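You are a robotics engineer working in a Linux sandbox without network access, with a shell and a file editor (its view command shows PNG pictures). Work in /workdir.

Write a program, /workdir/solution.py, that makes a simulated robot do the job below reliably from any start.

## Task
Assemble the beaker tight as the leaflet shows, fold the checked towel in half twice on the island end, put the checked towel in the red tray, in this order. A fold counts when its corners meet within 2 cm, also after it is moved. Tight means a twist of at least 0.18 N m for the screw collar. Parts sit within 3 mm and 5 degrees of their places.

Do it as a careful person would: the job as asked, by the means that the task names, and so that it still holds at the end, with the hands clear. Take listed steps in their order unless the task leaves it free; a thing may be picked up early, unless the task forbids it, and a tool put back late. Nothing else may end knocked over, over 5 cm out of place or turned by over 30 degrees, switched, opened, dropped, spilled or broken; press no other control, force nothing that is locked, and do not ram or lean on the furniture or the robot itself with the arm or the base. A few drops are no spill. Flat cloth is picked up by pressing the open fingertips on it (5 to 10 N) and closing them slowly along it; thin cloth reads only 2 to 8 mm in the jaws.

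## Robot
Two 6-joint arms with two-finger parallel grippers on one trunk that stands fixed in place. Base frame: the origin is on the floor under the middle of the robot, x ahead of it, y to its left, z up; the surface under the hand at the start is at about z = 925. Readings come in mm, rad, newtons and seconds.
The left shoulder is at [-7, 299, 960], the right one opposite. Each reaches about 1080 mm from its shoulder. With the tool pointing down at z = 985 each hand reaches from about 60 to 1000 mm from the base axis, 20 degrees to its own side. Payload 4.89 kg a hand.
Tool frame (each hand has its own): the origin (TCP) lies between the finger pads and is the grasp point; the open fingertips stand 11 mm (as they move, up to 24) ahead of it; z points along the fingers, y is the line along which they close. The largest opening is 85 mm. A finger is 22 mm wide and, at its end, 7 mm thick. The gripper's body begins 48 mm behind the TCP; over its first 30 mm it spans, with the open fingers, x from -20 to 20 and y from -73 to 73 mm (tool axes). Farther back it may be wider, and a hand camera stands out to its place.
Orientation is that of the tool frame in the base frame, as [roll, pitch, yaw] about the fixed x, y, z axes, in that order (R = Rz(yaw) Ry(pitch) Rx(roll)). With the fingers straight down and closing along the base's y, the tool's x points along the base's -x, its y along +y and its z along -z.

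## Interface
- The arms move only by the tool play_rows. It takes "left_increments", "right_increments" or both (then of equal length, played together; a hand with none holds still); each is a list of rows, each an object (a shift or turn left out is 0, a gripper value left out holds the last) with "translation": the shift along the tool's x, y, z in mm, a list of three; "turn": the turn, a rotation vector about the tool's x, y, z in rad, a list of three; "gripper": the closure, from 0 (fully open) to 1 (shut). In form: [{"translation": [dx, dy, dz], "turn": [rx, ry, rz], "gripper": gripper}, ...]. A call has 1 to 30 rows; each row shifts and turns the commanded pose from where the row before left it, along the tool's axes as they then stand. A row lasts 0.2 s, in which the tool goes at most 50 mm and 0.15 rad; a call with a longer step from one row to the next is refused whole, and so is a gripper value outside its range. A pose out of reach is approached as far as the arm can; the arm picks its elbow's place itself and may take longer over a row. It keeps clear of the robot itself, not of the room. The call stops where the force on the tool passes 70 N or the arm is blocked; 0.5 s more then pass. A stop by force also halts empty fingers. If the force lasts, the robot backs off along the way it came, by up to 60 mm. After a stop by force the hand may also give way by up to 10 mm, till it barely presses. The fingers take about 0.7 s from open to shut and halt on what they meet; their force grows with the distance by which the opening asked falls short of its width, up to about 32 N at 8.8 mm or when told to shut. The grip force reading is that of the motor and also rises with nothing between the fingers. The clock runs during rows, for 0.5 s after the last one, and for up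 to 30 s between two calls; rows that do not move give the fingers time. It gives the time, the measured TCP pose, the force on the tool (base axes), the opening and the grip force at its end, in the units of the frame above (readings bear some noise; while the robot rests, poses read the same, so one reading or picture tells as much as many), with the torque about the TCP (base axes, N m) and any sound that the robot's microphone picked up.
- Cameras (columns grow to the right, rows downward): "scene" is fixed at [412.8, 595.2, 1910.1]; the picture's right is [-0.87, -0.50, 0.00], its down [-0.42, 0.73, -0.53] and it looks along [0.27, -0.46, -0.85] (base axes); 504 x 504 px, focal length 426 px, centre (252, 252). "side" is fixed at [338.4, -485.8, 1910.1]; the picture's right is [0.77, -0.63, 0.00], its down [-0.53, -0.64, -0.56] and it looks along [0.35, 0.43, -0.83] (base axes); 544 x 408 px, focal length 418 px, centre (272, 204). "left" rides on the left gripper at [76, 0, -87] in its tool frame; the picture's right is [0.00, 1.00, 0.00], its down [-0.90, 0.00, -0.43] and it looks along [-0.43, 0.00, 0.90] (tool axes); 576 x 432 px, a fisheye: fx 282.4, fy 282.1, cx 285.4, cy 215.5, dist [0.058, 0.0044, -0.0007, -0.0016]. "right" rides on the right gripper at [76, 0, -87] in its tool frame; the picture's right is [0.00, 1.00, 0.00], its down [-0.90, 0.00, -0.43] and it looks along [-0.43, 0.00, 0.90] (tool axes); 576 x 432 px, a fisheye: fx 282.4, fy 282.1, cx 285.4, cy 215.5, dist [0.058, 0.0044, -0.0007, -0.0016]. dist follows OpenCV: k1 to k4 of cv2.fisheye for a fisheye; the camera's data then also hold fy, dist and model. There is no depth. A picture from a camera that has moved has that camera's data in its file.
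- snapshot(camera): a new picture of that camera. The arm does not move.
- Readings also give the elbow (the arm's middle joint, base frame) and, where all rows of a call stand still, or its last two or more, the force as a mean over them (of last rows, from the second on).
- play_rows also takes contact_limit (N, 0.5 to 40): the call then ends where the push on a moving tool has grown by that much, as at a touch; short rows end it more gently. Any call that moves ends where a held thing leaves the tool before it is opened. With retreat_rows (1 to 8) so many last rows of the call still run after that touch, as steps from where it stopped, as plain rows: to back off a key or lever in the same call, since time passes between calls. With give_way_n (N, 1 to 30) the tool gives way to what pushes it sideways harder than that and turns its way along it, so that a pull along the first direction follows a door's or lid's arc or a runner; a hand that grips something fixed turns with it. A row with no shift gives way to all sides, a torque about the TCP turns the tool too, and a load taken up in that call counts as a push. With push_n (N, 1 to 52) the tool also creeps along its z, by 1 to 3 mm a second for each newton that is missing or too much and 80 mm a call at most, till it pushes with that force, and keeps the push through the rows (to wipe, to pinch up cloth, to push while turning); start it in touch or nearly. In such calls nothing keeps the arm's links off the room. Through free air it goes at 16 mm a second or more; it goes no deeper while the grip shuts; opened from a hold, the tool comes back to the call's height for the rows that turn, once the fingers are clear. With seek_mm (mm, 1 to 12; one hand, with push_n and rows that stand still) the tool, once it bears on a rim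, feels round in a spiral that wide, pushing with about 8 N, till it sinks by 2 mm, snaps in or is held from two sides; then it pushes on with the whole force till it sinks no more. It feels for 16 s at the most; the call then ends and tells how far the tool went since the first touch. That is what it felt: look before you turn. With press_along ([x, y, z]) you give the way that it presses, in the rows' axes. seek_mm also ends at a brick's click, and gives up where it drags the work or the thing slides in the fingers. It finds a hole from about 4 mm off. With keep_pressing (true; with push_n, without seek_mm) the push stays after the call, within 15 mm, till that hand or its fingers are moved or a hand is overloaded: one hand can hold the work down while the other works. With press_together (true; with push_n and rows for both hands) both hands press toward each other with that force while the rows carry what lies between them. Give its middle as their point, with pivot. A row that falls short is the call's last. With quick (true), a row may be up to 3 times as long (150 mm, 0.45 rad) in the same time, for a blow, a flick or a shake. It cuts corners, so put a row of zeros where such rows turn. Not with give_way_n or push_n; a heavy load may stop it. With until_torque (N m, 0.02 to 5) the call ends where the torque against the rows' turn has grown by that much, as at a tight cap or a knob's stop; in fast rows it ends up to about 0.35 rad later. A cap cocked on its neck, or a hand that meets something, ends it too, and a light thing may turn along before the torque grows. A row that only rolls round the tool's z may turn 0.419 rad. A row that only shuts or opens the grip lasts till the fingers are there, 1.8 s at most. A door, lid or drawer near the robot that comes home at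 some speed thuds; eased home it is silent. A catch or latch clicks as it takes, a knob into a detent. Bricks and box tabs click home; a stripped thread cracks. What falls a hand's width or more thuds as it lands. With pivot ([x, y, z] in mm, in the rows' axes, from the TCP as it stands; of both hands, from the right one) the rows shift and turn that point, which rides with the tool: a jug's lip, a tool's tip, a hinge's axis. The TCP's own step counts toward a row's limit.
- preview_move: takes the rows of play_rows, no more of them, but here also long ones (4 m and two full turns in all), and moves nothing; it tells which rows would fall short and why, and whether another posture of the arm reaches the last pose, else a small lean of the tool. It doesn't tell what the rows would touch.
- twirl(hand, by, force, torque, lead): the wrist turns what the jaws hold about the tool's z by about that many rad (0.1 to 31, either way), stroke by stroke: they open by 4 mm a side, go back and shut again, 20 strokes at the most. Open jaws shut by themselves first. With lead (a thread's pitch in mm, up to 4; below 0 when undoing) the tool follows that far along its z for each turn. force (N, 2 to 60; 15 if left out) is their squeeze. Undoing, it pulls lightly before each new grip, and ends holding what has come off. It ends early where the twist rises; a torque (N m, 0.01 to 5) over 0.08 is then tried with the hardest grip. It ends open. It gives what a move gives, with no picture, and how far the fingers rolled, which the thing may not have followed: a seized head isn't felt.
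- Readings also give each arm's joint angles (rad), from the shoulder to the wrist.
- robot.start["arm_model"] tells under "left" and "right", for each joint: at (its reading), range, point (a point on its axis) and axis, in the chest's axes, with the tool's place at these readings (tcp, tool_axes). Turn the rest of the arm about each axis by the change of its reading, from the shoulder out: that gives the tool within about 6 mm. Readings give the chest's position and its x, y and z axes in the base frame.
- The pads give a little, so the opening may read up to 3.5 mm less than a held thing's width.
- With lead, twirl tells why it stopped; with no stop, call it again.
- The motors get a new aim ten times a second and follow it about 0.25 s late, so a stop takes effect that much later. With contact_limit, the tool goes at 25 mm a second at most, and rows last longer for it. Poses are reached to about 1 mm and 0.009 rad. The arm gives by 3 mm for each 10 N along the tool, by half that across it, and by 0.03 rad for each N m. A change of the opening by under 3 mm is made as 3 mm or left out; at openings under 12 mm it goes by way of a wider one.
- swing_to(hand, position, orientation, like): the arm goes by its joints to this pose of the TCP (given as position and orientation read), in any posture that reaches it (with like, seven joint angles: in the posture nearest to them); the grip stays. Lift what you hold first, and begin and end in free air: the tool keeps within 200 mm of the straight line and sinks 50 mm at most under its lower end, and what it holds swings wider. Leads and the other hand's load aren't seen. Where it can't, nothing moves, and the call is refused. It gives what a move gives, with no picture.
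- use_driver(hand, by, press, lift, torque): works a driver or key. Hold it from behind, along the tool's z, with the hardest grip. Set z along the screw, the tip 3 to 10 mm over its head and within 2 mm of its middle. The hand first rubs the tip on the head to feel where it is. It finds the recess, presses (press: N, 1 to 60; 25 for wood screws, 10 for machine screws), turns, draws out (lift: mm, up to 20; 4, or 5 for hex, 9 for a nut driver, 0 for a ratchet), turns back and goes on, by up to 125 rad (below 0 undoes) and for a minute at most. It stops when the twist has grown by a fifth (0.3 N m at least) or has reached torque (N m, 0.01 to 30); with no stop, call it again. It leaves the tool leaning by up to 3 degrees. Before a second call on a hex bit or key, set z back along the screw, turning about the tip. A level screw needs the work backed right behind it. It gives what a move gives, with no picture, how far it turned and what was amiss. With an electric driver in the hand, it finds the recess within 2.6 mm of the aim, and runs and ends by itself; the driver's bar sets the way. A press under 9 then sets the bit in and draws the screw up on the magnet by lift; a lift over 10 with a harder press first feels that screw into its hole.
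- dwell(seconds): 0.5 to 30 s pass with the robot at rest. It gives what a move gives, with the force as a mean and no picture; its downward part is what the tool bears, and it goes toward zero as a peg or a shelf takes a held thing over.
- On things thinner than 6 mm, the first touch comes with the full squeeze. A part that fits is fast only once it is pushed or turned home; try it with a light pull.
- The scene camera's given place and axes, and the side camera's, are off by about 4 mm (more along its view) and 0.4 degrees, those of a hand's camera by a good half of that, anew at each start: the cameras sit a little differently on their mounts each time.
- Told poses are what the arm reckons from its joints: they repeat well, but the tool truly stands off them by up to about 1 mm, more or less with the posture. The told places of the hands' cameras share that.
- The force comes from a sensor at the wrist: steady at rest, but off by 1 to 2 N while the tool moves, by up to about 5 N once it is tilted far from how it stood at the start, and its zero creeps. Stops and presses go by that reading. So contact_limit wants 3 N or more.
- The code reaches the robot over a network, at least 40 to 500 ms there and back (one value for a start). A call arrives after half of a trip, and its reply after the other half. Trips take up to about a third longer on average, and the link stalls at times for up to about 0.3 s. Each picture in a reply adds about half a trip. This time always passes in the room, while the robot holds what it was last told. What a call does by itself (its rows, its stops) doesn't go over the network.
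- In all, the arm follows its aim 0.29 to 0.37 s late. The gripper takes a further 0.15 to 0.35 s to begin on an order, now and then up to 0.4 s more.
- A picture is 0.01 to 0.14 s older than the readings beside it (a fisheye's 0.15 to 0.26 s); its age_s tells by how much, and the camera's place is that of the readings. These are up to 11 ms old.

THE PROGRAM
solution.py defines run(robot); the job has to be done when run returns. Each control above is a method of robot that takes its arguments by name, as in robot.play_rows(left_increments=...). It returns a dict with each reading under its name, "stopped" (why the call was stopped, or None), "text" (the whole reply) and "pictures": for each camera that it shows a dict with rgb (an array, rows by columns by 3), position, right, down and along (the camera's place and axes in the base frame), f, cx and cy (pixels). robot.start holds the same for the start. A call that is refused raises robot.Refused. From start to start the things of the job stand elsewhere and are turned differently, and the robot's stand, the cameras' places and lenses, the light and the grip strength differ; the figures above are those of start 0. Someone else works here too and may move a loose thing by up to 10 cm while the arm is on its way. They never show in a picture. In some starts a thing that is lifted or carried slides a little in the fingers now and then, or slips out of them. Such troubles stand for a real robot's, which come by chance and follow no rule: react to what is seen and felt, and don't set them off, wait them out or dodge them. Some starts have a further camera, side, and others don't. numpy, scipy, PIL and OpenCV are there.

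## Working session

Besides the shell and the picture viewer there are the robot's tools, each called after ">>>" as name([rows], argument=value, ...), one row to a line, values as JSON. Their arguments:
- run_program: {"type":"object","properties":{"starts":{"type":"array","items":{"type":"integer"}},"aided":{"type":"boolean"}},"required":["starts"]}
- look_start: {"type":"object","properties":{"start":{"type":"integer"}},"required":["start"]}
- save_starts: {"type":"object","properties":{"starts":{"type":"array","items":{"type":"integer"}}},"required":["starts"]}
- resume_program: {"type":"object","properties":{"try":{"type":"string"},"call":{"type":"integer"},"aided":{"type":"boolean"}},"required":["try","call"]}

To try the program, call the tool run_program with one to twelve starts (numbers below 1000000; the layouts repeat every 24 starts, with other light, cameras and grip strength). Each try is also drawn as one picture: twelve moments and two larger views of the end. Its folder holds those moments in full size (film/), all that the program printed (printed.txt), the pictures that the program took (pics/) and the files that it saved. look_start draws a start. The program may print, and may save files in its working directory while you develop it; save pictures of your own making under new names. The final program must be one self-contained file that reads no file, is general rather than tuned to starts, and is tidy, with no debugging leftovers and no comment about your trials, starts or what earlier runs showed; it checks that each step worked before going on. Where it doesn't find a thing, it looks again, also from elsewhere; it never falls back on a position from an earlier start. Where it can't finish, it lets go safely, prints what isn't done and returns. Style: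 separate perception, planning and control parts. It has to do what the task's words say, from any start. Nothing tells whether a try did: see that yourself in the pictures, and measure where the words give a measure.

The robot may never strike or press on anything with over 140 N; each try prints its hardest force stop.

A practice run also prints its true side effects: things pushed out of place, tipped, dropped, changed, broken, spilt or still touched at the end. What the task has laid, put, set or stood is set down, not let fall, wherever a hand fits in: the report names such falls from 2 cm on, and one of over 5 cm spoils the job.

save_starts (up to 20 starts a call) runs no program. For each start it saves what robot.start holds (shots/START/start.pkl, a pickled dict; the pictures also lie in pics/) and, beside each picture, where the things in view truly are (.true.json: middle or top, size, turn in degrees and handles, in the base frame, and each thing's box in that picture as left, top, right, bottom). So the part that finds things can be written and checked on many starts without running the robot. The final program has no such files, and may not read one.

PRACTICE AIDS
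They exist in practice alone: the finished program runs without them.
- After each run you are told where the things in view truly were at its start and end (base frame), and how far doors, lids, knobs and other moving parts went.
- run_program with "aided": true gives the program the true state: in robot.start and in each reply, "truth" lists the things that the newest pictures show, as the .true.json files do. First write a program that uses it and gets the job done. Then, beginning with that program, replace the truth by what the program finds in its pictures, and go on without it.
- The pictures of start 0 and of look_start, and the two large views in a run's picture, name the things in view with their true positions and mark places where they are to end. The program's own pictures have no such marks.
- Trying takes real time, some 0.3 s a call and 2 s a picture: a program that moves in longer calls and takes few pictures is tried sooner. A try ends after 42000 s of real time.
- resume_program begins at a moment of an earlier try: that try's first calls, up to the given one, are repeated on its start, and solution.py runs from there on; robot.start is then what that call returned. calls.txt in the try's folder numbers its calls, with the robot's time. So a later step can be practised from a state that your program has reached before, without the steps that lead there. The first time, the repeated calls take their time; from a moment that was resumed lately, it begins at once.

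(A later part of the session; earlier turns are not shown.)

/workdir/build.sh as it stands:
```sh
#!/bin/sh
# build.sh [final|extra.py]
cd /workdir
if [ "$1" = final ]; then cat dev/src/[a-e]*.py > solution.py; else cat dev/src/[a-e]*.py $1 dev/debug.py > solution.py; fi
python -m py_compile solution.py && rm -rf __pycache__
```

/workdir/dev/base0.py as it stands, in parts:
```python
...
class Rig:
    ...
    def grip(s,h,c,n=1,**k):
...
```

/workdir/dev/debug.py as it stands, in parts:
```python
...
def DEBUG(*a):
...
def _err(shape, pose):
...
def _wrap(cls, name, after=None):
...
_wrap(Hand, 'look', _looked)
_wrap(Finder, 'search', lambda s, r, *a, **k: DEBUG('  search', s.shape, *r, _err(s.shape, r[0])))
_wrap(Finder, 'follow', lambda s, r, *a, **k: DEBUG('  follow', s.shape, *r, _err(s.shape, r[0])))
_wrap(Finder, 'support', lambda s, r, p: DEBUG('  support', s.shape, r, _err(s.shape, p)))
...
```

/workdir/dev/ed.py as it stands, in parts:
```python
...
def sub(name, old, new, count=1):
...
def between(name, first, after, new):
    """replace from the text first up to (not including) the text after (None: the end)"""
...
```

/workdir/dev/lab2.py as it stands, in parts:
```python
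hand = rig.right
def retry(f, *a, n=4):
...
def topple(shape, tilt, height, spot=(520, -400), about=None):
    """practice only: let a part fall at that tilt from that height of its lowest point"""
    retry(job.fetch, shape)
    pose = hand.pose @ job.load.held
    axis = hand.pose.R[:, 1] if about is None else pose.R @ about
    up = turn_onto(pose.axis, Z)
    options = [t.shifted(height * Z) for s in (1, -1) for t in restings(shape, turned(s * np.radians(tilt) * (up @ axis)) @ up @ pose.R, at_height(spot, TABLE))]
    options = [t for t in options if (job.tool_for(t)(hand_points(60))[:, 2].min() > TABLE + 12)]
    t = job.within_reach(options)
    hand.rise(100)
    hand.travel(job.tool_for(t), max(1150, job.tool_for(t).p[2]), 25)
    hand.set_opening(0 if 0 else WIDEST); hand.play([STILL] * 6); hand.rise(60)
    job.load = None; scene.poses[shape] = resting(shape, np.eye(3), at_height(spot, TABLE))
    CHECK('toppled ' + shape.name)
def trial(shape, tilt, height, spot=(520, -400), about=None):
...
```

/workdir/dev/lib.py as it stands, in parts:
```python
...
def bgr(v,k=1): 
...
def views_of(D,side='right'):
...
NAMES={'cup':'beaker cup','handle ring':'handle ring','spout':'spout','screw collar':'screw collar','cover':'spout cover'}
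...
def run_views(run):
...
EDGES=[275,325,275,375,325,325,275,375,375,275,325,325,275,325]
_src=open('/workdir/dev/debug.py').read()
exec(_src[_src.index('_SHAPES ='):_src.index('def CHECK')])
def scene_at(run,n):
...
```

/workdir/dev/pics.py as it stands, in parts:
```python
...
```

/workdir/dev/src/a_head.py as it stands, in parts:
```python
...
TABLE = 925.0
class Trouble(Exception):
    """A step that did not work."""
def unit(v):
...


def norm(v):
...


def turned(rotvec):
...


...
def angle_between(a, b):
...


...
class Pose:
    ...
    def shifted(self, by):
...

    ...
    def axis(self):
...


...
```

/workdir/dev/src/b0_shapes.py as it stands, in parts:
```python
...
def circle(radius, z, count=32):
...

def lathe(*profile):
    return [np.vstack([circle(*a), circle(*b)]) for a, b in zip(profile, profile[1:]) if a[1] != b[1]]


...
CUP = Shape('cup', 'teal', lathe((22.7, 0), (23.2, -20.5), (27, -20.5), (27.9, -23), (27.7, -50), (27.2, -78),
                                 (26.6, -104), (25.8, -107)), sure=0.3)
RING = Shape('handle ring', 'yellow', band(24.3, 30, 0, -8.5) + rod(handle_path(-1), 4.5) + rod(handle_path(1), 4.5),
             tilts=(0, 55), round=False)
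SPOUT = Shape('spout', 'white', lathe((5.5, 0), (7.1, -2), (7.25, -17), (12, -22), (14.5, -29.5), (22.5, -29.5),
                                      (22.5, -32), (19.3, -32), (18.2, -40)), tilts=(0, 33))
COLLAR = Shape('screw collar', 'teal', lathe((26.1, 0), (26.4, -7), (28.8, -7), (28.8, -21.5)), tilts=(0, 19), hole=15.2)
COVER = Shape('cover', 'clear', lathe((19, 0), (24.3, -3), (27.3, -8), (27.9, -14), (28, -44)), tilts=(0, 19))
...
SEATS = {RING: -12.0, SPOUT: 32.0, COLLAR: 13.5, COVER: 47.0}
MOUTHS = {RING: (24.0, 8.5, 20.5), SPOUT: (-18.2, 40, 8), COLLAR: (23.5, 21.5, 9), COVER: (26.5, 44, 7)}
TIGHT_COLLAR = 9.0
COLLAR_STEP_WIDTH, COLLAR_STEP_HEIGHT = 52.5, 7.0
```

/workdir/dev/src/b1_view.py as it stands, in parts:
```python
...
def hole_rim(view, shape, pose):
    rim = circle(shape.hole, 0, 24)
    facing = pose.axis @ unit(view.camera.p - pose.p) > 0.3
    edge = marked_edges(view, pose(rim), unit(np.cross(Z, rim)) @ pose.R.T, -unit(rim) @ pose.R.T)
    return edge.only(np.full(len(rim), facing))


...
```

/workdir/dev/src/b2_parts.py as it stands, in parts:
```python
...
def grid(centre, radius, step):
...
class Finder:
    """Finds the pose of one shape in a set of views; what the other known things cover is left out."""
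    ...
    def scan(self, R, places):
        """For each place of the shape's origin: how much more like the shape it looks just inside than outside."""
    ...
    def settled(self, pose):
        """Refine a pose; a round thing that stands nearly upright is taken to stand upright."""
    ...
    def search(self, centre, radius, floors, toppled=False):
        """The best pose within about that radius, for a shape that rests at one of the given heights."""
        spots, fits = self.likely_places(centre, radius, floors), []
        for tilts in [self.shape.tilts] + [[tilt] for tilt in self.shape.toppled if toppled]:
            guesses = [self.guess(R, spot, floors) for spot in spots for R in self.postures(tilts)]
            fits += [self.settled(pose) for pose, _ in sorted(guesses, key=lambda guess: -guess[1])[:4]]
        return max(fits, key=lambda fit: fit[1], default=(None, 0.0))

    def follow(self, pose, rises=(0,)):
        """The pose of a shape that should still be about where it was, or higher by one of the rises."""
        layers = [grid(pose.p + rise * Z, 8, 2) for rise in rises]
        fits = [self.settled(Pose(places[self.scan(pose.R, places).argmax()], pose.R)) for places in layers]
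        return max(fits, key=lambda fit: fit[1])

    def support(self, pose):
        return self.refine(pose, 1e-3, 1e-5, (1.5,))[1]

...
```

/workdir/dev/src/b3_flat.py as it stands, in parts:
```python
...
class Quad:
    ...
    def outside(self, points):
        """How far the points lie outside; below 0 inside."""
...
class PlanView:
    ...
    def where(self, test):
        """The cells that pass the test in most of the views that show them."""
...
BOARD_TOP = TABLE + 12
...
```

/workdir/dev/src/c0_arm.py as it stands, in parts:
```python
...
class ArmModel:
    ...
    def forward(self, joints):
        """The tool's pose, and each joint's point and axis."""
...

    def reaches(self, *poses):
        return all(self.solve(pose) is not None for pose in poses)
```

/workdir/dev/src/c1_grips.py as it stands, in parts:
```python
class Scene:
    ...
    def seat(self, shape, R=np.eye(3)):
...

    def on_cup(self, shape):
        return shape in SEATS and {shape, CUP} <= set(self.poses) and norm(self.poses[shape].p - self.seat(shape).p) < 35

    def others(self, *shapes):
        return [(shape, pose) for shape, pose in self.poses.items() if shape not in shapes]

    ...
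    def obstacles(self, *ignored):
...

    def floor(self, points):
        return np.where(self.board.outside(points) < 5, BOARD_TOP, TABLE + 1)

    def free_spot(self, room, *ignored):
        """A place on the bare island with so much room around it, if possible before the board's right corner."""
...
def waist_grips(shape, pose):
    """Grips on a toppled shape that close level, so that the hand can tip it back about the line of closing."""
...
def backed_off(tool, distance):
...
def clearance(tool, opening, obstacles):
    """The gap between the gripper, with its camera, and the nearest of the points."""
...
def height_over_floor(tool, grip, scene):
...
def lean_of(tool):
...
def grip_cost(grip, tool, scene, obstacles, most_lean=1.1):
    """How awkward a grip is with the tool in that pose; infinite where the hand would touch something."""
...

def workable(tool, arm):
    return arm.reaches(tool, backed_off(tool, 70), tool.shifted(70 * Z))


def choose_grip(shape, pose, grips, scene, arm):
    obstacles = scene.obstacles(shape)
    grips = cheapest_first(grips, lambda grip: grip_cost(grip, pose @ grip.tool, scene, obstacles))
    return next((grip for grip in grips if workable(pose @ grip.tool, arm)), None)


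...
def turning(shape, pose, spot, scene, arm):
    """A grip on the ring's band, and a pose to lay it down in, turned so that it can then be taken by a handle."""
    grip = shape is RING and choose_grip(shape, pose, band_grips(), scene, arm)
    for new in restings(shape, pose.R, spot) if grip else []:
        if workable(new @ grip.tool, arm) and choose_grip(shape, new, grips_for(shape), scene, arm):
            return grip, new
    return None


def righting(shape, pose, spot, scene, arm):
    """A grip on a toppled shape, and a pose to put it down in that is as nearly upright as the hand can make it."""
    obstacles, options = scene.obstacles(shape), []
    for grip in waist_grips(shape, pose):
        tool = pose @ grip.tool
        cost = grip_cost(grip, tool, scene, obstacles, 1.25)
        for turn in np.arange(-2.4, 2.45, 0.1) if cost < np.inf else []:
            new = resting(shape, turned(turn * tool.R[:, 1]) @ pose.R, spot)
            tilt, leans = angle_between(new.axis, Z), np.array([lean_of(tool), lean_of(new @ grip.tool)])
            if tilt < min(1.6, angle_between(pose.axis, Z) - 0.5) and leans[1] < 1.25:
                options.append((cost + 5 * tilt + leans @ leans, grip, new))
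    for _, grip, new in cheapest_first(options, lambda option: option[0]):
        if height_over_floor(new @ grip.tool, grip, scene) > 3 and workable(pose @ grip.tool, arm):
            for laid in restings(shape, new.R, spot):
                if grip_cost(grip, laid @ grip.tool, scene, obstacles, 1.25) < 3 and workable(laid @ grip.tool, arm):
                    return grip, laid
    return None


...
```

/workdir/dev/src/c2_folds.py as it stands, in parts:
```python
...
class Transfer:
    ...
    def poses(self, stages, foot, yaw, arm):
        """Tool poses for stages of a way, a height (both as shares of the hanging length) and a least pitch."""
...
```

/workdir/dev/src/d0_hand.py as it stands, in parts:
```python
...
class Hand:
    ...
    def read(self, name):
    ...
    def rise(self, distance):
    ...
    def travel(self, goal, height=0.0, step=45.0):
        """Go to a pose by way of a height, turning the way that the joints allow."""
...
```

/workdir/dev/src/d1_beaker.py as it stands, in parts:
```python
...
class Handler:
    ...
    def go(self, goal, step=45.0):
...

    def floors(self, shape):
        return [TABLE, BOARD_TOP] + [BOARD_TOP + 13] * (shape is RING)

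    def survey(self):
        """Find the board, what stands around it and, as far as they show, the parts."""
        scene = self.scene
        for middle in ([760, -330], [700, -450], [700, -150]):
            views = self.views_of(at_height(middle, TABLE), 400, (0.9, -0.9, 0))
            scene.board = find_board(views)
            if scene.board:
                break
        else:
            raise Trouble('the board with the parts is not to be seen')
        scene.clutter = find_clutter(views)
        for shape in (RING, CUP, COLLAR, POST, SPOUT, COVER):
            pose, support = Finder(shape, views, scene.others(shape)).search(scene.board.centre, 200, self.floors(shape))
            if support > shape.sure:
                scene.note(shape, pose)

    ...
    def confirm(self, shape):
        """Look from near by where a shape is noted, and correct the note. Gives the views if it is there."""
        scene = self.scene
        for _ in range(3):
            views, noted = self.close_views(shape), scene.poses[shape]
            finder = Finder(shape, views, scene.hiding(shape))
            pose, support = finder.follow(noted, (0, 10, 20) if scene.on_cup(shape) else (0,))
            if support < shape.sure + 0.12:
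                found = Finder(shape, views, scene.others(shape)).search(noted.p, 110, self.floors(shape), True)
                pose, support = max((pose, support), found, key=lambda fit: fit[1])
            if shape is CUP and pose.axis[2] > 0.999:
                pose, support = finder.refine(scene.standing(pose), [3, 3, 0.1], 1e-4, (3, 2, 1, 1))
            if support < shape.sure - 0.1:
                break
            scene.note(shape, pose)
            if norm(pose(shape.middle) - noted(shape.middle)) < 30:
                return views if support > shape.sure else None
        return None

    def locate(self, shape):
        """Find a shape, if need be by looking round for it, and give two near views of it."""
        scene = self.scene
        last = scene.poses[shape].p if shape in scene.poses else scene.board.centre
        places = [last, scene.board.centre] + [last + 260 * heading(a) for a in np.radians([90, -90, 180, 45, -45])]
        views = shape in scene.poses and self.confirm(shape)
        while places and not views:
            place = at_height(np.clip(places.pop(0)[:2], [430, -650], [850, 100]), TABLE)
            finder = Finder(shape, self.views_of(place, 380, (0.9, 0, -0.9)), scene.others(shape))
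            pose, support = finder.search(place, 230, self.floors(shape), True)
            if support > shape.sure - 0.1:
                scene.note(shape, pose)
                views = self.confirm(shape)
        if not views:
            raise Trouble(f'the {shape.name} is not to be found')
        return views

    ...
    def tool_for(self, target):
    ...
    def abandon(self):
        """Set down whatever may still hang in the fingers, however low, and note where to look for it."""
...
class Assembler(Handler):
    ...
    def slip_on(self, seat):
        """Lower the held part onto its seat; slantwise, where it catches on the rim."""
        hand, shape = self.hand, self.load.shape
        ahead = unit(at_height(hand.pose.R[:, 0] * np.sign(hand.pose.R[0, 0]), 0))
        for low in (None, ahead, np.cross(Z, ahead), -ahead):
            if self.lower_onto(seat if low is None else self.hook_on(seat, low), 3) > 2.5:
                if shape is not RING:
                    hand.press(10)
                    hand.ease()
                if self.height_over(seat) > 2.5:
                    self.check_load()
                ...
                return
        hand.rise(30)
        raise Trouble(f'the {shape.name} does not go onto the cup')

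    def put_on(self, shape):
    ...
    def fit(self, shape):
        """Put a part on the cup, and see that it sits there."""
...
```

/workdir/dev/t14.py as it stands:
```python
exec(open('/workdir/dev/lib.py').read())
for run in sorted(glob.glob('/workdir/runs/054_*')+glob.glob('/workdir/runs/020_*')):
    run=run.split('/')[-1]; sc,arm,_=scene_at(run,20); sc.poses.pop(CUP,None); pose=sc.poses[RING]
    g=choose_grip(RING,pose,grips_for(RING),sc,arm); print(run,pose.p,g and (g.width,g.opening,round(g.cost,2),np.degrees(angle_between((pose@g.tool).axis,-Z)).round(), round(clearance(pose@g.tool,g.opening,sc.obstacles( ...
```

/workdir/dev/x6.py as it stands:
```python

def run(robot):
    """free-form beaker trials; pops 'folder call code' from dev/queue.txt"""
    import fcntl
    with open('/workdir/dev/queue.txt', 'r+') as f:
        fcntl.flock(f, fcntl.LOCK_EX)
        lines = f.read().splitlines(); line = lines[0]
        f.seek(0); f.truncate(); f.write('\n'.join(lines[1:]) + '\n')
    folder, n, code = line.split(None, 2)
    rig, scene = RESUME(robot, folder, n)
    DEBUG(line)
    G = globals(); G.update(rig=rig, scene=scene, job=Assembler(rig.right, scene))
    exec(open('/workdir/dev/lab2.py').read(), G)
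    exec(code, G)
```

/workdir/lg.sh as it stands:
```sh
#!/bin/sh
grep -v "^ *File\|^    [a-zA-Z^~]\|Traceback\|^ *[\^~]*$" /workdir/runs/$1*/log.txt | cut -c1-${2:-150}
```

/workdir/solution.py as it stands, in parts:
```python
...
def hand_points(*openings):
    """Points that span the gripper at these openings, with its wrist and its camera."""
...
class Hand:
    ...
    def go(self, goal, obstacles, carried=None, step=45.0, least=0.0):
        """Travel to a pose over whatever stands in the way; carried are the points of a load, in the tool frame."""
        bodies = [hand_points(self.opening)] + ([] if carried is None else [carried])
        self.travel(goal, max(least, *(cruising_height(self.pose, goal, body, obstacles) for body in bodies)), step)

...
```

```bash
cd /workdir && ./lg.sh 057
```

```text
 114  208.7 056_start11 114 trial(SPOUT,85,40); trial(COVER,85,30); trial(COLLAR,120,200)
 120  219.3   follow spout [ 800.9 -417.1  976.5] tilt 0 0.83 err [-0.1 -0.1 -0.5] truetilt 0
 125  227.9   support spout 0.89 err [-0.2 -0.2  0. ] truetilt 0
 133  237.8   held spout 0.71 moved [ 0.  -0.1 -0.2] [ 0. -0. -0.] err [-0.3 -0.3  0.1] truetilt 0
 133  237.8 take spout opening 14.50 lean 0.03 Fz -0.40
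 138  251.1 == CHECK toppled spout
 144  264.1   follow spout [ 509.5 -408.9  965.5] tilt 0 0.18 err [49.5 -7.9  0.5] truetilt 0
 144  264.1   search spout [ 459.8 -401.4  964.3] tilt 0 0.84 err [-0.2 -0.4 -0.7] truetilt 0
 150  277.1   follow spout [ 460.2 -401.2  963.5] tilt 0 0.85 err [ 0.2 -0.2 -1.5] truetilt 0
 155  285.7   support spout 0.85 err [ 0.3 -0.3 -0.5] truetilt 0
 163  295.4   held spout 0.54 moved [0.  0.2 0.4] [-0.   0.1 -0. ] err [ 0.2 -0.2 -0.9] truetilt 0
 163  295.4 take spout opening 14.50 lean 0.34 Fz -0.10
 163  295.4 RECOVERED spout
 166  302.2   held spout 0.69 moved [ 0.   0.1 -0.1] [-0.   1.1  0. ] err [ 0.5 -0.1 -0.6] truetilt 0
 170  308.0   lowered 1.44
 172  311.2   released; Fz 0.00
 172  311.2 put down [ 801.4 -417.7  975.1] tilt 0
 172  311.2 == CHECK home
 178  322.6   follow cover [ 611.5 -276.9  981.6] tilt 0 0.74 err [-0.5 -0.9  0.6] truetilt 0
 183  331.4   support cover 0.75 err [-1.1 -0.2  2.3] truetilt 0
 191  341.6   held cover 0.82 moved [ 0.  -0.3  1.1] [ 0.  -0.1 -0. ] err [-1.3  0.5  1.4] truetilt 0
 191  341.6 take cover opening 55.70 lean 0.41 Fz -0.40
 196  355.1 == CHECK toppled cover
 202  367.6   follow cover [ 528.2 -404.3  968. ] tilt 0 0.14 err [-22.8  -3.3  -1. ] truetilt 180
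 202  367.6   search cover [ 550.1 -400.2  980.1] tilt 0 0.65 err [-0.9  0.8 11.1] truetilt 180
 209  382.1   follow cover [ 550.4 -399.6  981.4] tilt 0 0.60 err [-0.6  1.4 12.4] truetilt 180
 215  395.3   support cover 0.46 err [-0.8  1.  12. ] truetilt 180
 223  405.4   held cover 0.59 moved [-0.   0.2  4.5] [-0.  -1.5 -0. ] err [0.2 0.1 7.3] truetilt 180
 223  405.4 take cover opening 54.50 lean 0.34 Fz -0.30
 223  405.4 RECOVERED cover
 226  410.6   held cover 0.63 moved [-0.  0.  0.] [ 0.  -0.3 -0. ] err [-0.7 -0.2  7.6] truetilt 180
 230  416.0   lowered 6.74
 232  419.2   released; Fz -0.50
 232  419.2 put down [ 611.4 -276.9  981.2] tilt 0
 232  419.2 == CHECK home
 238  429.6   follow screw collar [ 609.9 -366.8  958.4] tilt 0 0.65 err [-0.1  0.2 -0.4] truetilt 0
 243  437.1   support screw collar 0.52 err [-0.2  0.3 -0.5] truetilt 0
 251  447.0   held screw collar 0.53 moved [ 0.  -0.3  0.5] [ 0.  -0.5  0. ] err [ 0.7  0.3 -0.6] truetilt 0
 251  447.0 take screw collar opening 58.00 lean 0.39 Fz -0.40
 254  456.6   !!  heard: thud
 256  462.1 == CHECK toppled screw collar
 263  476.8   follow screw collar [ 512.  -408.   946.5] tilt 0 0.00 err [-102.   117.    -4.2] truetilt 9
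 263  476.8   search screw collar [ 617.4 -528.3  924.4] tilt 166 0.67 err [ 1.6 -1.4 -5.2] truetilt 9
 269  489.4   follow screw collar [ 618.4 -527.4  923.2] tilt 163 0.59 err [ 1.6 -0.9 -6.5] truetilt 9
 269  489.4 TROUBLE in fetch the screw collar cannot be taken as it lies
 269  489.4   retry: the screw collar cannot be taken as it lies
 275  501.3   follow screw collar [ 619.4 -527.8  924.3] tilt 158 0.61 err [ 2.  -0.7 -5.7] truetilt 9
 275  501.3 TROUBLE in fetch the screw collar cannot be taken as it lies
 275  501.3   retry: the screw collar cannot be taken as it lies
 281  513.1   follow screw collar [ 619.  -527.4  923.9] tilt 160 0.59 err [ 1.8 -0.7 -6. ] truetilt 9
 281  513.1 TROUBLE in fetch the screw collar cannot be taken as it lies
 281  513.1   retry: the screw collar cannot be taken as it lies
 287  525.1   follow screw collar [ 619.  -527.4  923.8] tilt 161 0.61 err [ 1.9 -0.8 -6.1] truetilt 9
 287  525.1 TROUBLE in fetch the screw collar cannot be taken as it lies
 287  525.1   retry: the screw collar cannot be taken as it lies
 287  525.1 CRASH
<run_path>.Trouble: the screw collar cannot be taken as it lies
 287  525.1 end; real s 349.58
```

```bash
cd /workdir && python - <<'E'
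exec(open('/workdir/dev/lib.py').read())
L={n:(v,m) for n,v,m in run_views('057_start11')}
print(list(L))
ims=[]
for n in (206,209,266,269):
    v,m=L[n]; im=bgr(m()); ims.append(cv2.resize(im[60:300,140:440],None,fx=2,fy=2)); print(n,{k:(t['centre'],t['tilt']) for k,t in v['truth'].items() if 'tilt' in t and k in NAMES.values()})
cv2.imwrite('v/a.png',np.vstack([np.hstack(ims[:2]),np.hstack(ims[2:])]))
E
```

```text
[117, 120, 125, 133, 141, 144, 147, 150, 155, 163, 166, 175, 178, 183, 191, 199, 202, 205, 209, 215, 223, 226, 235, 238, 243, 251, 260, 263, 266, 269, 272, 275, 278, 281, 284, 287]Traceback (most recent call last):
  File "<stdin>", line 6, in <module>
KeyError: 206
```

View /workdir/v/a.png

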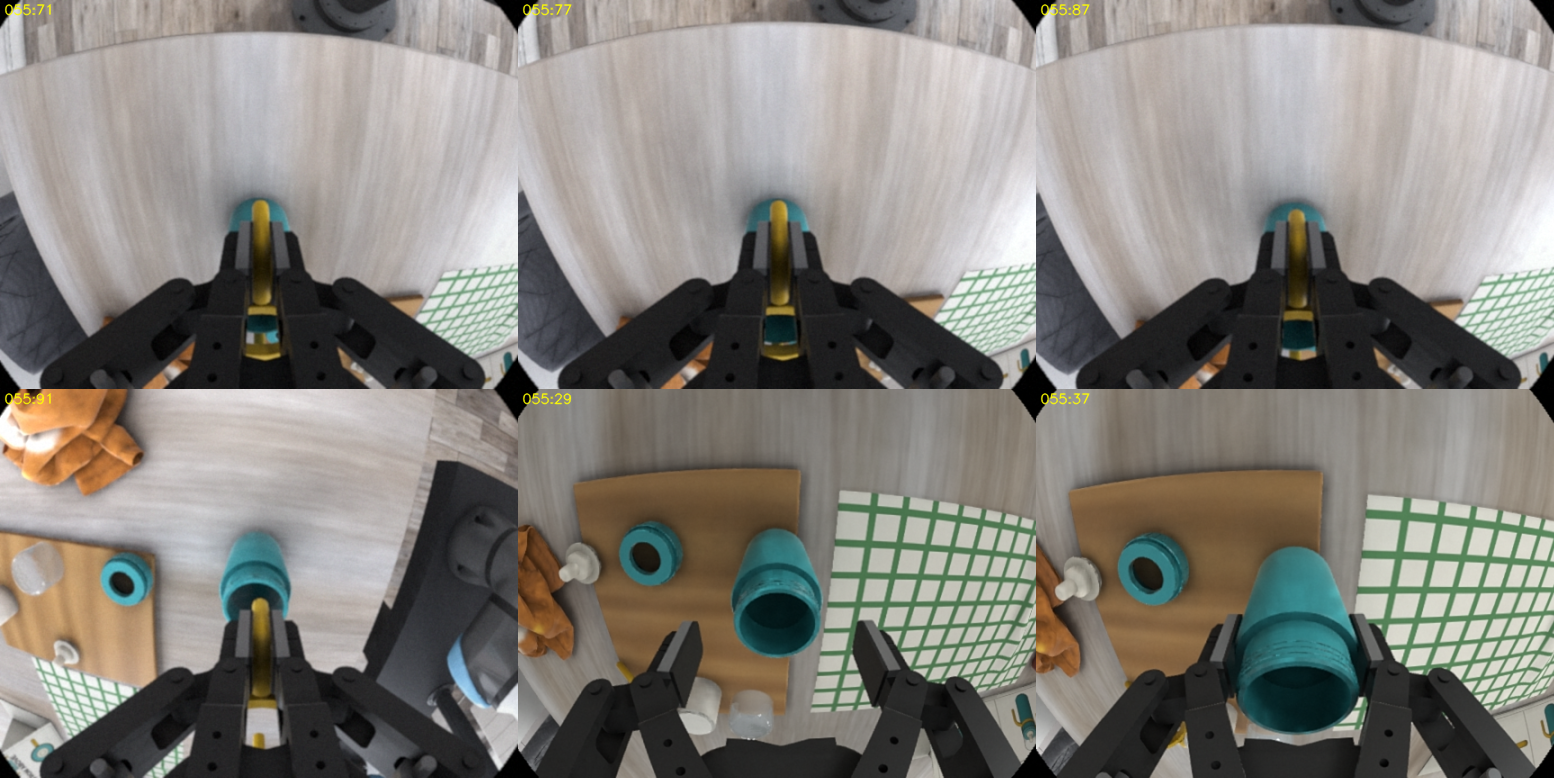

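```bash
cd /workdir && cat > dev/crop.py <<'E'
"""crop.py run n n n ... : middle crops of looks -> v/a.png"""
exec(open('/workdir/dev/lib.py').read())
run=glob.glob(f'/workdir/runs/{sys.argv[1]}*')[0].split('/')[-1]
L={n:(v,m) for n,v,m in run_views(run)}; ims=[]
for n in map(int,sys.argv[2:]):
    n=min(L,key=lambda k:abs(k-n)); v,m=L[n]; ims.append(cv2.putText(cv2.resize(bgr(m())[70:320,130:450],None,fx=1.5,fy=1.5),str(n),(5,20),0,.7,(0,255,255),2))
while len(ims)%3: ims.append(0*ims[0])
cv2.imwrite('/workdir/v/a.png',np.vstack([np.hstack(ims[k:k+3]) for k in range(0,len(ims),3)]))
E
python dev/crop.py 057 205 209 235 266 269 141
```

```text
(no output)
```

View /workdir/v/a.png

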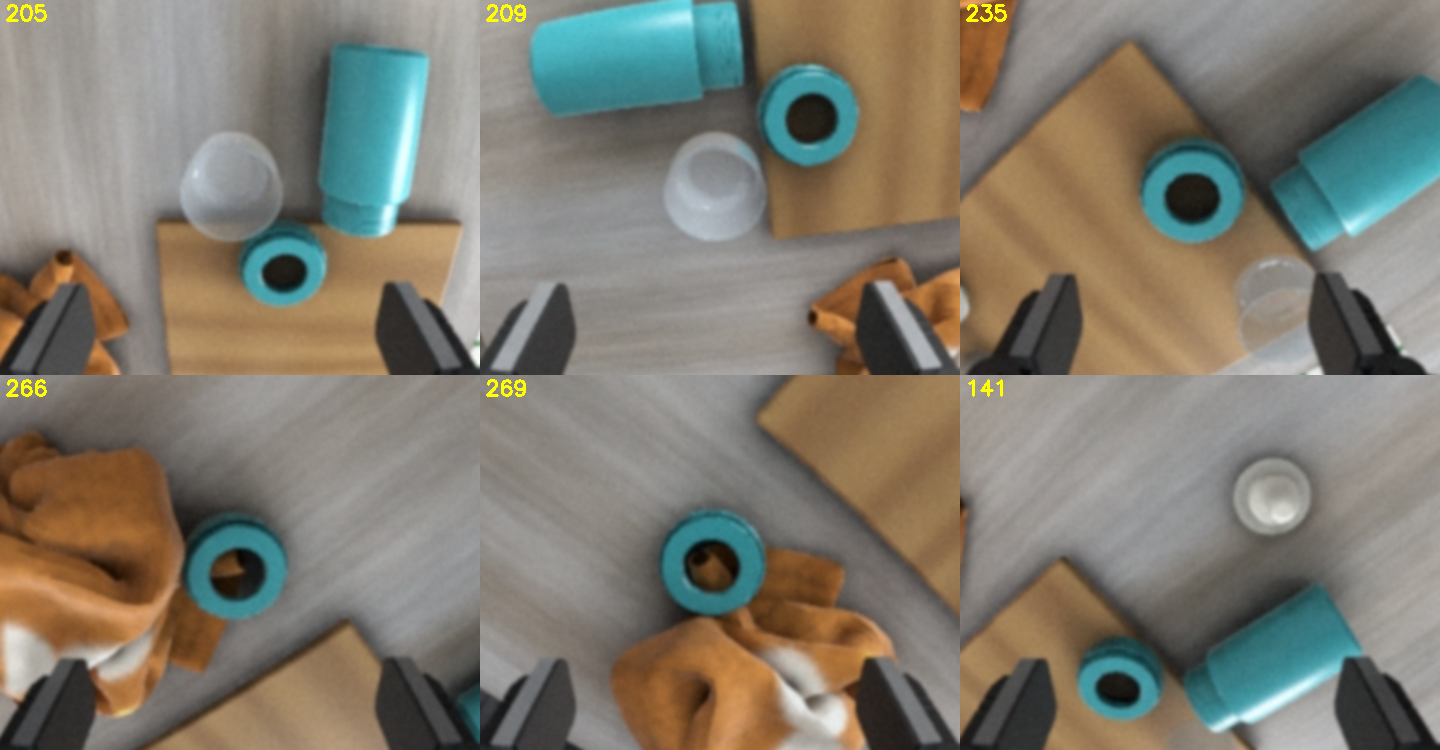

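```bash
cd /workdir && cat > /tmp/e5.py <<'E'
exec(open('/workdir/dev/ed.py').read())
sub('b1', "facing = pose.axis @ unit(view.camera.p - pose.p) > 0.3", "facing = not -0.75 < pose.axis @ unit(view.camera.p - pose.p) < 0.3")
sub('b2', '''        """The best pose within about that radius, for a shape that rests at one of the given heights."""''',
 '''        """Poses within about that radius, each with its support, for a shape that rests at one of the given heights."""''')
sub('b2', '''guess[1])[:4]]
        return max(fits, key=lambda fit: fit[1], default=(None, 0.0))''', '''guess[1])[:4]]
        return fits''')
between('b2', "    def follow(self", "    def support(self", '''    def follow(self, pose, rises=(0,)):
        """Such poses for a shape that should still be about where it was, or higher by one of the rises."""
        layers = [grid(pose.p + rise * Z, 8, 2) for rise in rises]
        return [self.settled(Pose(places[self.scan(pose.R, places).argmax()], pose.R)) for places in layers]

''')
between('c1', "    def on_cup(self", "    def others(self", '''    def on_cup(self, shape, pose=None):
        pose = pose or self.poses.get(shape)
        return shape in SEATS and CUP in self.poses and pose is not None and norm(pose.p - self.seat(shape).p) < 35

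    def merit(self, shape, pose, support):
        """A pose counts for less where the shape would float over the island or be sunk into it."""
        points = pose(shape.points)
        least, most = ((points[:, 2] - self.floor(points, margin)).min() for margin in (5, -5))
        gap = 0 if self.on_cup(shape, pose) else max(least - RING_ON_POST * (shape is RING), -most - 1)
        return support - np.clip(0.04 * (gap - 3), 0, 0.25) - 0.03 * (pose.axis[2] < 0.5)

    def likeliest(self, shape, fits):
        return max(fits, key=lambda fit: self.merit(shape, *fit), default=(None, 0.0))

''')
sub('c1', '''    def floor(self, points):
        return np.where(self.board.outside(points) < 5, BOARD_TOP, TABLE + 1)''', '''    def floor(self, points, margin=5):
        return np.where(self.board.outside(points) < margin, BOARD_TOP, TABLE + 1)''')
sub('b0', "TIGHT_COLLAR = 9.0\n", "TIGHT_COLLAR = 9.0\nRING_ON_POST = 13.0\n")
sub('d1', "[BOARD_TOP + 13]", "[BOARD_TOP + RING_ON_POST]")
sub('d1', '''            pose, support = Finder(shape, views, scene.others(shape)).search(scene.board.centre, 200, self.floors(shape))
''', '''            pose, support = scene.likeliest(shape, self.search(shape, views, scene.board.centre, 200, toppled=False))
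''')
between('d1', "    def floors(self", "    def survey(self", '''    def search(self, shape, views, centre, radius, toppled=True):
        floors = [TABLE, BOARD_TOP] + [BOARD_TOP + RING_ON_POST] * (shape is RING)
        return Finder(shape, views, self.scene.others(shape)).search(centre, radius, floors, toppled)

''')
between('d1', "            pose, support = finder.follow(noted", "            if shape is CUP and pose.axis", '''            fits = finder.follow(noted, (0, 10, 20) if scene.on_cup(shape) else (0,))
            if scene.merit(shape, *scene.likeliest(shape, fits)) < shape.sure + 0.22:
                fits += self.search(shape, views, noted.p, 110)
            pose, support = scene.likeliest(shape, fits)
''')
sub('d1', '''            finder = Finder(shape, self.views_of(place, 380, (0.9, 0, -0.9)), scene.others(shape))
            pose, support = finder.search(place, 230, self.floors(shape), True)
''', '''            fits = self.search(shape, self.views_of(place, 380, (0.9, 0, -0.9)), place, 230)
            pose, support = scene.likeliest(shape, fits)
''')
between('c0', "    def reaches(self", None, '''    def reaches(self, *poses, obstacles=np.zeros((0, 3))):
        """Whether the arm can take these poses with its wrist clear of the island and of the given points."""
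        for joints in map(self.solve, poses):
            if joints is None:
                return False
            wrist = self.forward(joints)[1][3:]
            if wrist[:, 2].min() < TABLE + 72 or norm(wrist[:, None] - obstacles).min(initial=99) < 75:
                return False
        return True

''')
sub('c1', '''def workable(tool, arm):
    return arm.reaches(tool, backed_off(tool, 70), tool.shifted(70 * Z))''', '''def workable(tool, arm, obstacles):
    return arm.reaches(tool, backed_off(tool, 70), tool.shifted(70 * Z), obstacles=obstacles)''')
sub('c1', "if workable(pose @ grip.tool, arm)), None)", "if workable(pose @ grip.tool, arm, obstacles)), None)")
sub('c1', "if workable(new @ grip.tool, arm) and choose", "if workable(new @ grip.tool, arm, scene.obstacles(shape)) and choose")
sub('c1', "> 3 and workable(pose @ grip.tool, arm):", "> 3 and workable(pose @ grip.tool, arm, obstacles):")
sub('c1', '''                if grip_cost(grip, laid @ grip.tool, scene, obstacles, 1.25) < 3 and workable(laid @ grip.tool, arm):
''', '''                tool = laid @ grip.tool
                if grip_cost(grip, tool, scene, obstacles, 1.25) < 3 and workable(tool, arm, obstacles):
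''')
sub('b0', '''def lathe(''', '''WRIST = circle(145, -242)


def lathe(''')
sub('d0', "bodies = [hand_points(self.opening)] +", "bodies = [hand_points(self.opening), WRIST] +")
sub('dev/debug.py', "_wrap(Finder, 'search', lambda s, r, *a, **k: DEBUG('  search', s.shape, *r, _err(s.shape, r[0])))\n_wrap(Finder, 'follow', lambda s, r, *a, **k: DEBUG('  follow', s.shape, *r, _err(s.shape, r[0])))",
"""def _found(tag):
    def log(s, fits, *a, **k):
        r = _STATE['scene'].likeliest(s.shape, fits)
        DEBUG(tag, s.shape, *r, r[0] and _STATE['scene'].merit(s.shape, *r), _err(s.shape, r[0]))
    return log
_wrap(Finder, 'search', _found('  search')); _wrap(Finder, 'follow', _found('  follow'))""")
E
python /tmp/e5.py && ./build.sh dev/x6.py && python dev/t14.py | diff - /tmp/old.txt
cat > dev/t17.py <<'E'
"""near views: all postures against the truth"""
exec(open('/workdir/dev/lib.py').read())
import re
SH={s.name:s for s in (CUP,RING,SPOUT,COLLAR,COVER)}
want=sys.argv[1].split(',')
for run in sorted(sum([glob.glob(f'/workdir/runs/{a}*') for a in sys.argv[2:]],[])):
    L=[(int(l[:4]),re.search(r'follow (.*?) \[',l).group(1)) for l in open(run+'/log.txt') if '  follow ' in l]
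    run=run.split('/')[-1]; V={n:(v,m) for n,v,m in run_views(run)}; ns=sorted(V); done=set()
    for n,name in L:
        if name[-5:] not in [w[-5:] for w in want] or n not in V: continue
        shape=SH[name]; t=V[n][0]['truth'].get(NAMES[name]); key=(name,tuple(np.round(np.array(t['centre'])/8)))
        if key in done or t['centre'][2]>1000 or norm(np.array(t['centre'])-V[n][0]['tool'][0])>330: continue
        done.add(key)
        try: sc,arm,_=scene_at(run,n)
        except ValueError: sc,arm,_=scene_at(run,10**6)
        views=[V[k][1]() for k in ns[ns.index(n)-1:ns.index(n)+1]]; t0=time.time()
        fits=Finder(shape,views,sc.others(shape)).search(np.array(t['centre'],float)+[20,10,0],110,[TABLE,BOARD_TOP]+[BOARD_TOP+13]*(shape is RING),True)
        best={}
        for p,s in fits:
            a=np.degrees(angle_between(p.axis,Z)); k=0 if a<42 else 1 if a<100 else 2 if a<140 else 3
            m=sc.merit(shape,p,s)
            if m>best.get(k,(-1,))[0]: best[k]=(m,s,a,norm(p([0,0,-27 if shape is RING else -shape.height/2])-t['centre']))
        print(run,n,name[-6:],'true',t['tilt'],' | '.join('%.2f(%.2f) %3.0fd e%.0f'%b for b in sorted(best.values(),reverse=True)[:3]),'%.0fs'%(time.time()-t0))
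E
python dev/t17.py collar,cover,spout,cup 057 056 055_start3 055_start5
```

```text
055_start3 25 cup true 0 0.52(0.52)   0d e1 | 0.05(0.08)  85d e36 0s
055_start3 39 cup true 0 0.50(0.50)   0d e1 | 0.04(0.07)  92d e43 0s
055_start3 115 cup true 0 0.53(0.53)   0d e1 | 0.05(0.08)  88d e39 0s
055_start3 122 spout true 0 0.92(0.92)   0d e1 | 0.52(0.55) 124d e8 | 0.30(0.55)  53d e11 1s
055_start3 161 collar true 0 0.72(0.72)   0d e1 | 0.35(0.49) 177d e6 | -0.05(0.23)  88d e2 0s
055_start3 254 cover true 0 0.81(0.81)   0d e1 | 0.45(0.71) 178d e9 | 0.21(0.42)  90d e4 1s
055_start5 23 cup true 0 0.69(0.69)   0d e1 | 0.03(0.06)  89d e40 0s
055_start5 83 cup true 0 0.47(0.47)   0d e2 | 0.05(0.08)  87d e39 0s
055_start5 89 spout true 0 0.92(0.92)   0d e1 | 0.48(0.51) 123d e7 | 0.28(0.53)  53d e10 1s
055_start5 102 spout true 0 0.93(0.93)   0d e2 | 0.43(0.46) 124d e7 | 0.19(0.44)  59d e12 1s
055_start5 146 collar true 0 0.73(0.73)   0d e1 | 0.46(0.56) 178d e5 | -0.06(0.22)  87d e4 0s
055_start5 247 cover true 0 0.77(0.77)   0d e1 | 0.51(0.79) 178d e10 | 0.43(0.46)  97d e3 1s
056_start11 23 cup true 0 0.54(0.54)   0d e0 | 0.06(0.09)  81d e34 0s
056_start11 63 cup true 90 0.62(0.65)  93d e2 | 0.25(0.45) 102d e21 | 0.10(0.10)   0d e40 1s
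056_start11 92 cup true 0 0.67(0.67)   0d e0 | 0.05(0.08)  91d e40 0s
057_start11 120 spout true 0 0.83(0.83)   0d e1 | 0.50(0.54) 124d e9 | 0.38(0.43)  68d e189 1s
057_start11 144 spout true 0 0.84(0.84)   0d e1 | 0.40(0.44) 124d e9 | 0.25(0.28)  65d e170 1s
057_start11 178 cover true 0 0.74(0.74)   0d e1 | 0.47(0.75) 177d e9 | 0.10(0.38)  87d e7 1s
057_start11 202 cover true 180 0.61(0.64) 175d e0 | 0.60(0.60)  11d e9 | 0.37(0.40)  85d e6 1s
057_start11 238 collar true 0 0.65(0.65)   0d e0 | 0.33(0.36)  91d e140 | 0.31(0.51) 176d e7 0s
057_start11 263 collar true 9 0.64(0.64)   9d e1 | 0.32(0.48) 167d e5 | 0.25(0.53) 100d e3 0s
```

```bash
cd /workdir && cat > /tmp/e6.py <<'E'
exec(open('/workdir/dev/ed.py').read())
between('c1', "        least, most = (", "    def likeliest", '''        floating = points[:, 2].min() - self.floor(pose(shape.middle), 3) - RING_ON_POST * (shape is RING)
        sunk = (self.floor(points, -5) - points[:, 2]).max() - 1
        gap = 0 if self.on_cup(shape, pose) else max(floating, sunk)
        return support - np.clip(0.04 * (gap - 3), 0, 0.25) - 0.03 * (pose.axis[2] < 0.5)

''')
between('d1', "            if scene.merit(shape, *scene.likeliest", "            if shape is CUP and pose.axis", '''            pose, support = scene.likeliest(shape, fits + self.search(shape, views, noted.p, 110))
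''')
E
python /tmp/e6.py; python dev/t17.py collar,cover,ring 057 054 020 | cut -c1-120
```

```text
020_start1 158 collar true 0 0.73(0.73)   0d e1 | 0.43(0.55) 177d e6 | -0.02(0.26)  95d e5 0s
020_start1 250 cover true 0 0.74(0.74)   0d e2 | 0.44(0.68) 179d e9 | 0.16(0.43)  91d e6 1s
020_start12 130 collar true 0 0.68(0.68)   0d e1 | 0.36(0.50) 177d e6 | 0.00(0.28)  98d e4 0s
020_start12 221 cover true 0 0.79(0.79)   0d e2 | 0.54(0.76) 178d e8 | 0.35(0.38)  88d e4 1s
020_start2 144 collar true 19 0.60(0.60)  18d e1 | 0.34(0.48) 173d e5 | -0.11(0.17)  90d e9 0s
020_start2 233 cover true 0 0.71(0.71)   0d e2 | 0.45(0.65) 176d e7 | 0.21(0.46)  91d e4 1s
020_start7 149 collar true 0 0.72(0.72)   0d e1 | 0.45(0.53) 179d e5 | 0.01(0.29)  98d e4 0s
020_start7 243 cover true 0 0.71(0.71)   0d e1 | 0.44(0.72) 175d e11 | 0.15(0.34)  91d e3 1s
054_start13 147 collar true 0 0.72(0.72)   0d e1 | 0.37(0.53) 178d e7 | -0.06(0.22)  91d e3 0s
054_start13 236 cover true 0 0.86(0.86)   0d e1 | 0.51(0.78) 179d e10 | 0.17(0.39)  92d e3 1s
054_start6 138 collar true 0 0.71(0.71)   0d e2 | 0.37(0.52) 176d e8 | -0.09(0.19)  89d e3 0s
054_start8 157 collar true 0 0.66(0.66)   0d e1 | 0.36(0.47) 178d e6 | -0.05(0.23)  89d e3 0s
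057_start11 178 cover true 0 0.74(0.74)   0d e1 | 0.47(0.75) 177d e9 | 0.10(0.38)  87d e7 1s
057_start11 202 cover true 180 0.61(0.64) 175d e0 | 0.60(0.60)  11d e9 | 0.37(0.40)  85d e6 1s
057_start11 238 collar true 0 0.65(0.65)   0d e0 | 0.33(0.36)  91d e140 | 0.31(0.51) 176d e7 0s
057_start11 263 collar true 9 0.64(0.64)   9d e1 | 0.32(0.48) 167d e5 | 0.25(0.53) 100d e3 0s
```

```bash
cd /workdir && cat > /tmp/e7.py <<'E'
exec(open('/workdir/dev/ed.py').read())
sub('c1', '''        return support - np.clip(0.04 * (gap - 3), 0, 0.25) - 0.03 * (pose.axis[2] < 0.5)''', '''        leaning = shape.round and 0.13 < angle_between(pose.axis, Z) < 0.8
        return support - np.clip(0.04 * (gap - 3), 0, 0.25) - 0.08 * leaning''')
sub('c1', "A pose counts for less where the shape would float over the island or be sunk into it.", "A pose counts for less where the shape would lean, float over the island or be sunk into it.")
sub('d1', '''        hand.rise(30)
        raise Trouble(f'the {shape.name} does not go onto the cup')''', '''        hand.rise(30)
        self.abandon()
        raise Trouble(f'the {shape.name} does not go onto the cup')''')
sub('dev/lab2.py', "hand.travel(job.tool_for(t), max(1150, job.tool_for(t).p[2]), 25)", "job.go(job.tool_for(t), 25)")
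sub('dev/lab2.py', "    retry(job.fetch, shape)\n    DEBUG('RECOVERED', shape)", "    back(shape, home)\ndef back(shape, home):\n    retry(job.fetch, shape)\n    DEBUG('RECOVERED', shape)")
E
python /tmp/e7.py; python dev/t17.py "handle ring" 054 020 | cut -c1-120
cat > dev/queue.txt <<'E'
057_start11 196 scene.poses[CUP]=Pose(np.array([520.,-319,1032])); home=Pose(np.array([612.,-276,981])); retry(job.stand_cup_aside); back(COVER,home); trial(COLLAR,100,20,(480,-250)); trial(SPOUT,115,10,(480,-250)); scene.poses[RING]=scene.poses[RING]; trial(RING,140,60,(520,-250),X)
E
./build.sh dev/x6.py
```

```text
020_start1 52 e ring true 0 0.70(0.70)   0d e1 | 0.21(0.21) 178d e7 | 0.17(0.17)  56d e25 3s
020_start12 52 e ring true 58 0.71(0.71)  59d e1 | 0.14(0.14) 179d e25 3s
020_start2 52 e ring true 6 0.67(0.67)   7d e1 | 0.11(0.11) 178d e47 3s
020_start7 51 e ring true 52 0.76(0.76)  52d e1 | 0.08(0.08) 178d e21 3s
054_start10 51 e ring true 6 0.83(0.83)   7d e1 | 0.10(0.10) 177d e42 3s
054_start11 52 e ring true 0 0.71(0.71)   1d e2 | 0.18(0.18) 175d e28 3s
054_start13 52 e ring true 6 0.77(0.77)   6d e1 | 0.15(0.15) 179d e44 3s
054_start3 73 e ring true 6 0.79(0.79)   7d e1 | 0.15(0.15) 176d e32 3s
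054_start4 53 e ring true 6 0.79(0.79)   7d e3 | 0.05(0.17) 175d e31 3s
054_start5 70 e ring true 6 0.77(0.77)   7d e0 | 0.14(0.14) 178d e32 3s
054_start6 51 e ring true 6 0.71(0.71)   7d e3 | 0.17(0.17) 178d e20 3s
054_start8 51 e ring true 58 0.76(0.76)  58d e2 | 0.12(0.12) 178d e44 3s
054_start8 79 e ring true 58 0.77(0.77)  59d e2 | 0.10(0.10) 179d e39 3s
```

>>> resume_program(try="057_start11", call=196, aided=true)

```text
start 11: the program ran to its end; ended at 427 s after 30 calls; force stops 1, the hardest at 78 N; side effects: none; picture: runs/058_start11/film.png
truly, at the start (base frame, mm): beaker cup middle [709.0, -280.0, 990.0], turned -162.0 degrees; handle ring middle [875.0, -290.0, 964.0], turned 109.0 degrees; spout middle [801.0, -417.0, 957.0], turned -172.0 degrees; screw collar middle [609.0, -366.0, 948.0], turned -18.0 degrees; spout cover middle [612.0, -276.0, 959.0], turned -163.0 degrees; checked towel middle [716.0, 29.0, 926.0], its own corners [[569.0, 235.0, 926.0], [564.0, -176.0, 926.0], [863.0, -180.0, 926.0], [867.0, 232.0, 926.0]], 99% lying open; island end top [690.0, -113.0, 925.0], turned -90.0 degrees; tray top [682.0, 350.0, 929.0], turned -86.0 degrees
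truly, at the end (base frame, mm): beaker cup middle [530.0, -323.0, 953.0], turned 87.0 degrees; handle ring middle [900.0, -278.0, 941.0], turned 107.0 degrees; spout middle [542.0, -466.0, 940.0], turned -107.0 degrees; screw collar middle [611.0, -366.0, 948.0], turned -20.0 degrees; spout cover middle [558.0, -423.0, 951.0], turned -78.0 degrees; checked towel middle [716.0, 29.0, 926.0], its own corners [[569.0, 235.0, 926.0], [564.0, -176.0, 926.0], [863.0, -180.0, 926.0], [867.0, 232.0, 926.0]], 99% lying open; island end top [690.0, -113.0, 925.0], turned -90.0 degrees; tray top [682.0, 350.0, 929.0], turned -86.0 degrees; drying board middle [739.0, -343.0, 957.0], turned -91.0 degrees; orange t-shirt middle [711.0, -589.0, 955.0], its own corners (two of the hem, then the upper outer ends) [[679.0, -600.0, 934.0], [705.0, -607.0, 926.0], [769.0, -675.0, 926.0], [684.0, -489.0, 927.0]], the middle of its top edge [755.0, -572.0, 927.0], 21% lying open; red tray middle [682.0, 350.0, 942.0], turned -86.0 degrees
<run_path>.Trouble: the cup cannot be taken as it lies
```

```bash
cd /workdir && ./lg.sh 058 130
```

```text
 196  356.9 057_start11 196 scene.poses[CUP]=Pose(np.array([520.,-319,1032])); home=Pose(np.array([612.,-276,981])); retry(job.sta
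 203  373.6   follow cup [ 512.5 -320.8 1029.4] tilt 0 0.10 0.10 err [-17.5   2.2  22.9] truetilt 90
 203  373.6   search cup [ 583.5 -326.3  950.4] tilt 93 0.69 0.69 err [ 0.1 -0.7  0. ] truetilt 90
 203  373.6 TROUBLE in fetch the cup cannot be taken as it lies
 203  373.6   retry: the cup cannot be taken as it lies
 210  389.1   follow cup [ 583.8 -326.2  951.1] tilt 92 0.67 0.67 err [ 0.3 -0.5 -0.3] truetilt 90
 210  389.1   search cup [ 583.6 -326.3  951.8] tilt 91 0.66 0.66 err [ 0.2 -0.6  0.2] truetilt 90
 210  389.1 TROUBLE in fetch the cup cannot be taken as it lies
 210  389.1   retry: the cup cannot be taken as it lies
 218  407.8   follow cup [ 583.6 -326.2  950.3] tilt 92 0.65 0.65 err [ 0.2 -0.6 -0.8] truetilt 90
 218  407.8   search cup [ 583.6 -326.2  950.5] tilt 92 0.65 0.65 err [ 0.2 -0.6 -0.6] truetilt 90
 218  407.8 TROUBLE in fetch the cup cannot be taken as it lies
 218  407.8   retry: the cup cannot be taken as it lies
 226  426.6   follow cup [ 583.4 -326.3  950.5] tilt 92 0.65 0.65 err [ 0.  -0.6 -0.4] truetilt 90
 226  426.6   search cup [ 583.4 -326.3  950.7] tilt 92 0.66 0.66 err [-0.  -0.6 -0.4] truetilt 90
 226  426.6 TROUBLE in fetch the cup cannot be taken as it lies
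 226  426.6   retry: the cup cannot be taken as it lies
 226  426.6 CRASH
<run_path>.Trouble: the cup cannot be taken as it lies
 226  426.6 end; real s 66.25
```

```bash
cd /workdir && cat > dev/t18.py <<'E'
exec(open('/workdir/dev/lib.py').read())
sc,arm,_=scene_at('057_start11',196)
print({s.name:p.p.round() for s,p in sc.poses.items()})
R=turned(np.pi/2*Y); pose=Pose(np.array([583.5,-326,951]),turned(-0.06*Z)@turned(0.03*Y)@R); sc.poses[CUP]=pose
obst=sc.obstacles(CUP); spot=sc.free_spot(130,CUP); print(spot)
for g in waist_grips(CUP,pose):
    t=pose@g.tool
    if g.cost==0 and round(np.degrees(lean_of(t)))%3==0: print(t.axis.round(2),t.R[2,0].round(2),round(height_over_floor(t,g,sc),1),round(min(clearance(backed_off(t,b),g.opening,obst) for b in (0,25)),1),workable(t,arm,obst))
t0=time.time(); print(righting(CUP,pose,spot,sc,arm),time.time()-t0)
E
python dev/t18.py
```

```text
{'handle ring': array([ 877., -289.,  988.]), 'screw collar': array([ 609., -367.,  957.]), 'post': array([ 843., -345.,  989.]), 'cup': array([ 709., -280., 1044.]), 'spout': array([ 801., -417.,  976.]), 'cover': array([ 520., -400.,  969.])}
[ 459. -550.  925.]
[ 0.93 -0.06 -0.36] -0.93 -41.6 0.0 False
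[ 0.89 -0.05 -0.45] -0.89 -31.2 0.0 False
[ 0.84 -0.05 -0.54] -0.84 -20.2 0.0 False
[ 0.1  -0.01 -1.  ] -0.1 12.5 0.0 True
[-0.  0. -1.] 0.0 13.5 0.0 True
[-0.1   0.01 -1.  ] 0.1 12.5 0.0 True
[-0.84  0.05 -0.54] 0.84 10.2 0.0 True
[-0.89  0.05 -0.45] 0.89 9.5 0.0 True
[-0.93  0.06 -0.36] 0.93 1.5 0.0 False
[ 0.93 -0.06 -0.36] 0.93 11.5 0.0 False
[ 0.89 -0.05 -0.45] 0.89 10.8 0.0 False
[ 0.84 -0.05 -0.54] 0.84 10.2 0.0 False
[ 0.1  -0.01 -1.  ] 0.1 12.5 0.0 False
[-0.  0. -1.] -0.0 13.5 0.0 False
[-0.1   0.01 -1.  ] -0.1 12.5 0.0 False
[-0.84  0.05 -0.54] -0.84 -31.2 0.0 False
[-0.89  0.05 -0.45] -0.89 -42.2 0.0 False
[-0.93  0.06 -0.36] -0.93 -52.6 0.0 False
None 0.06875777244567871
```

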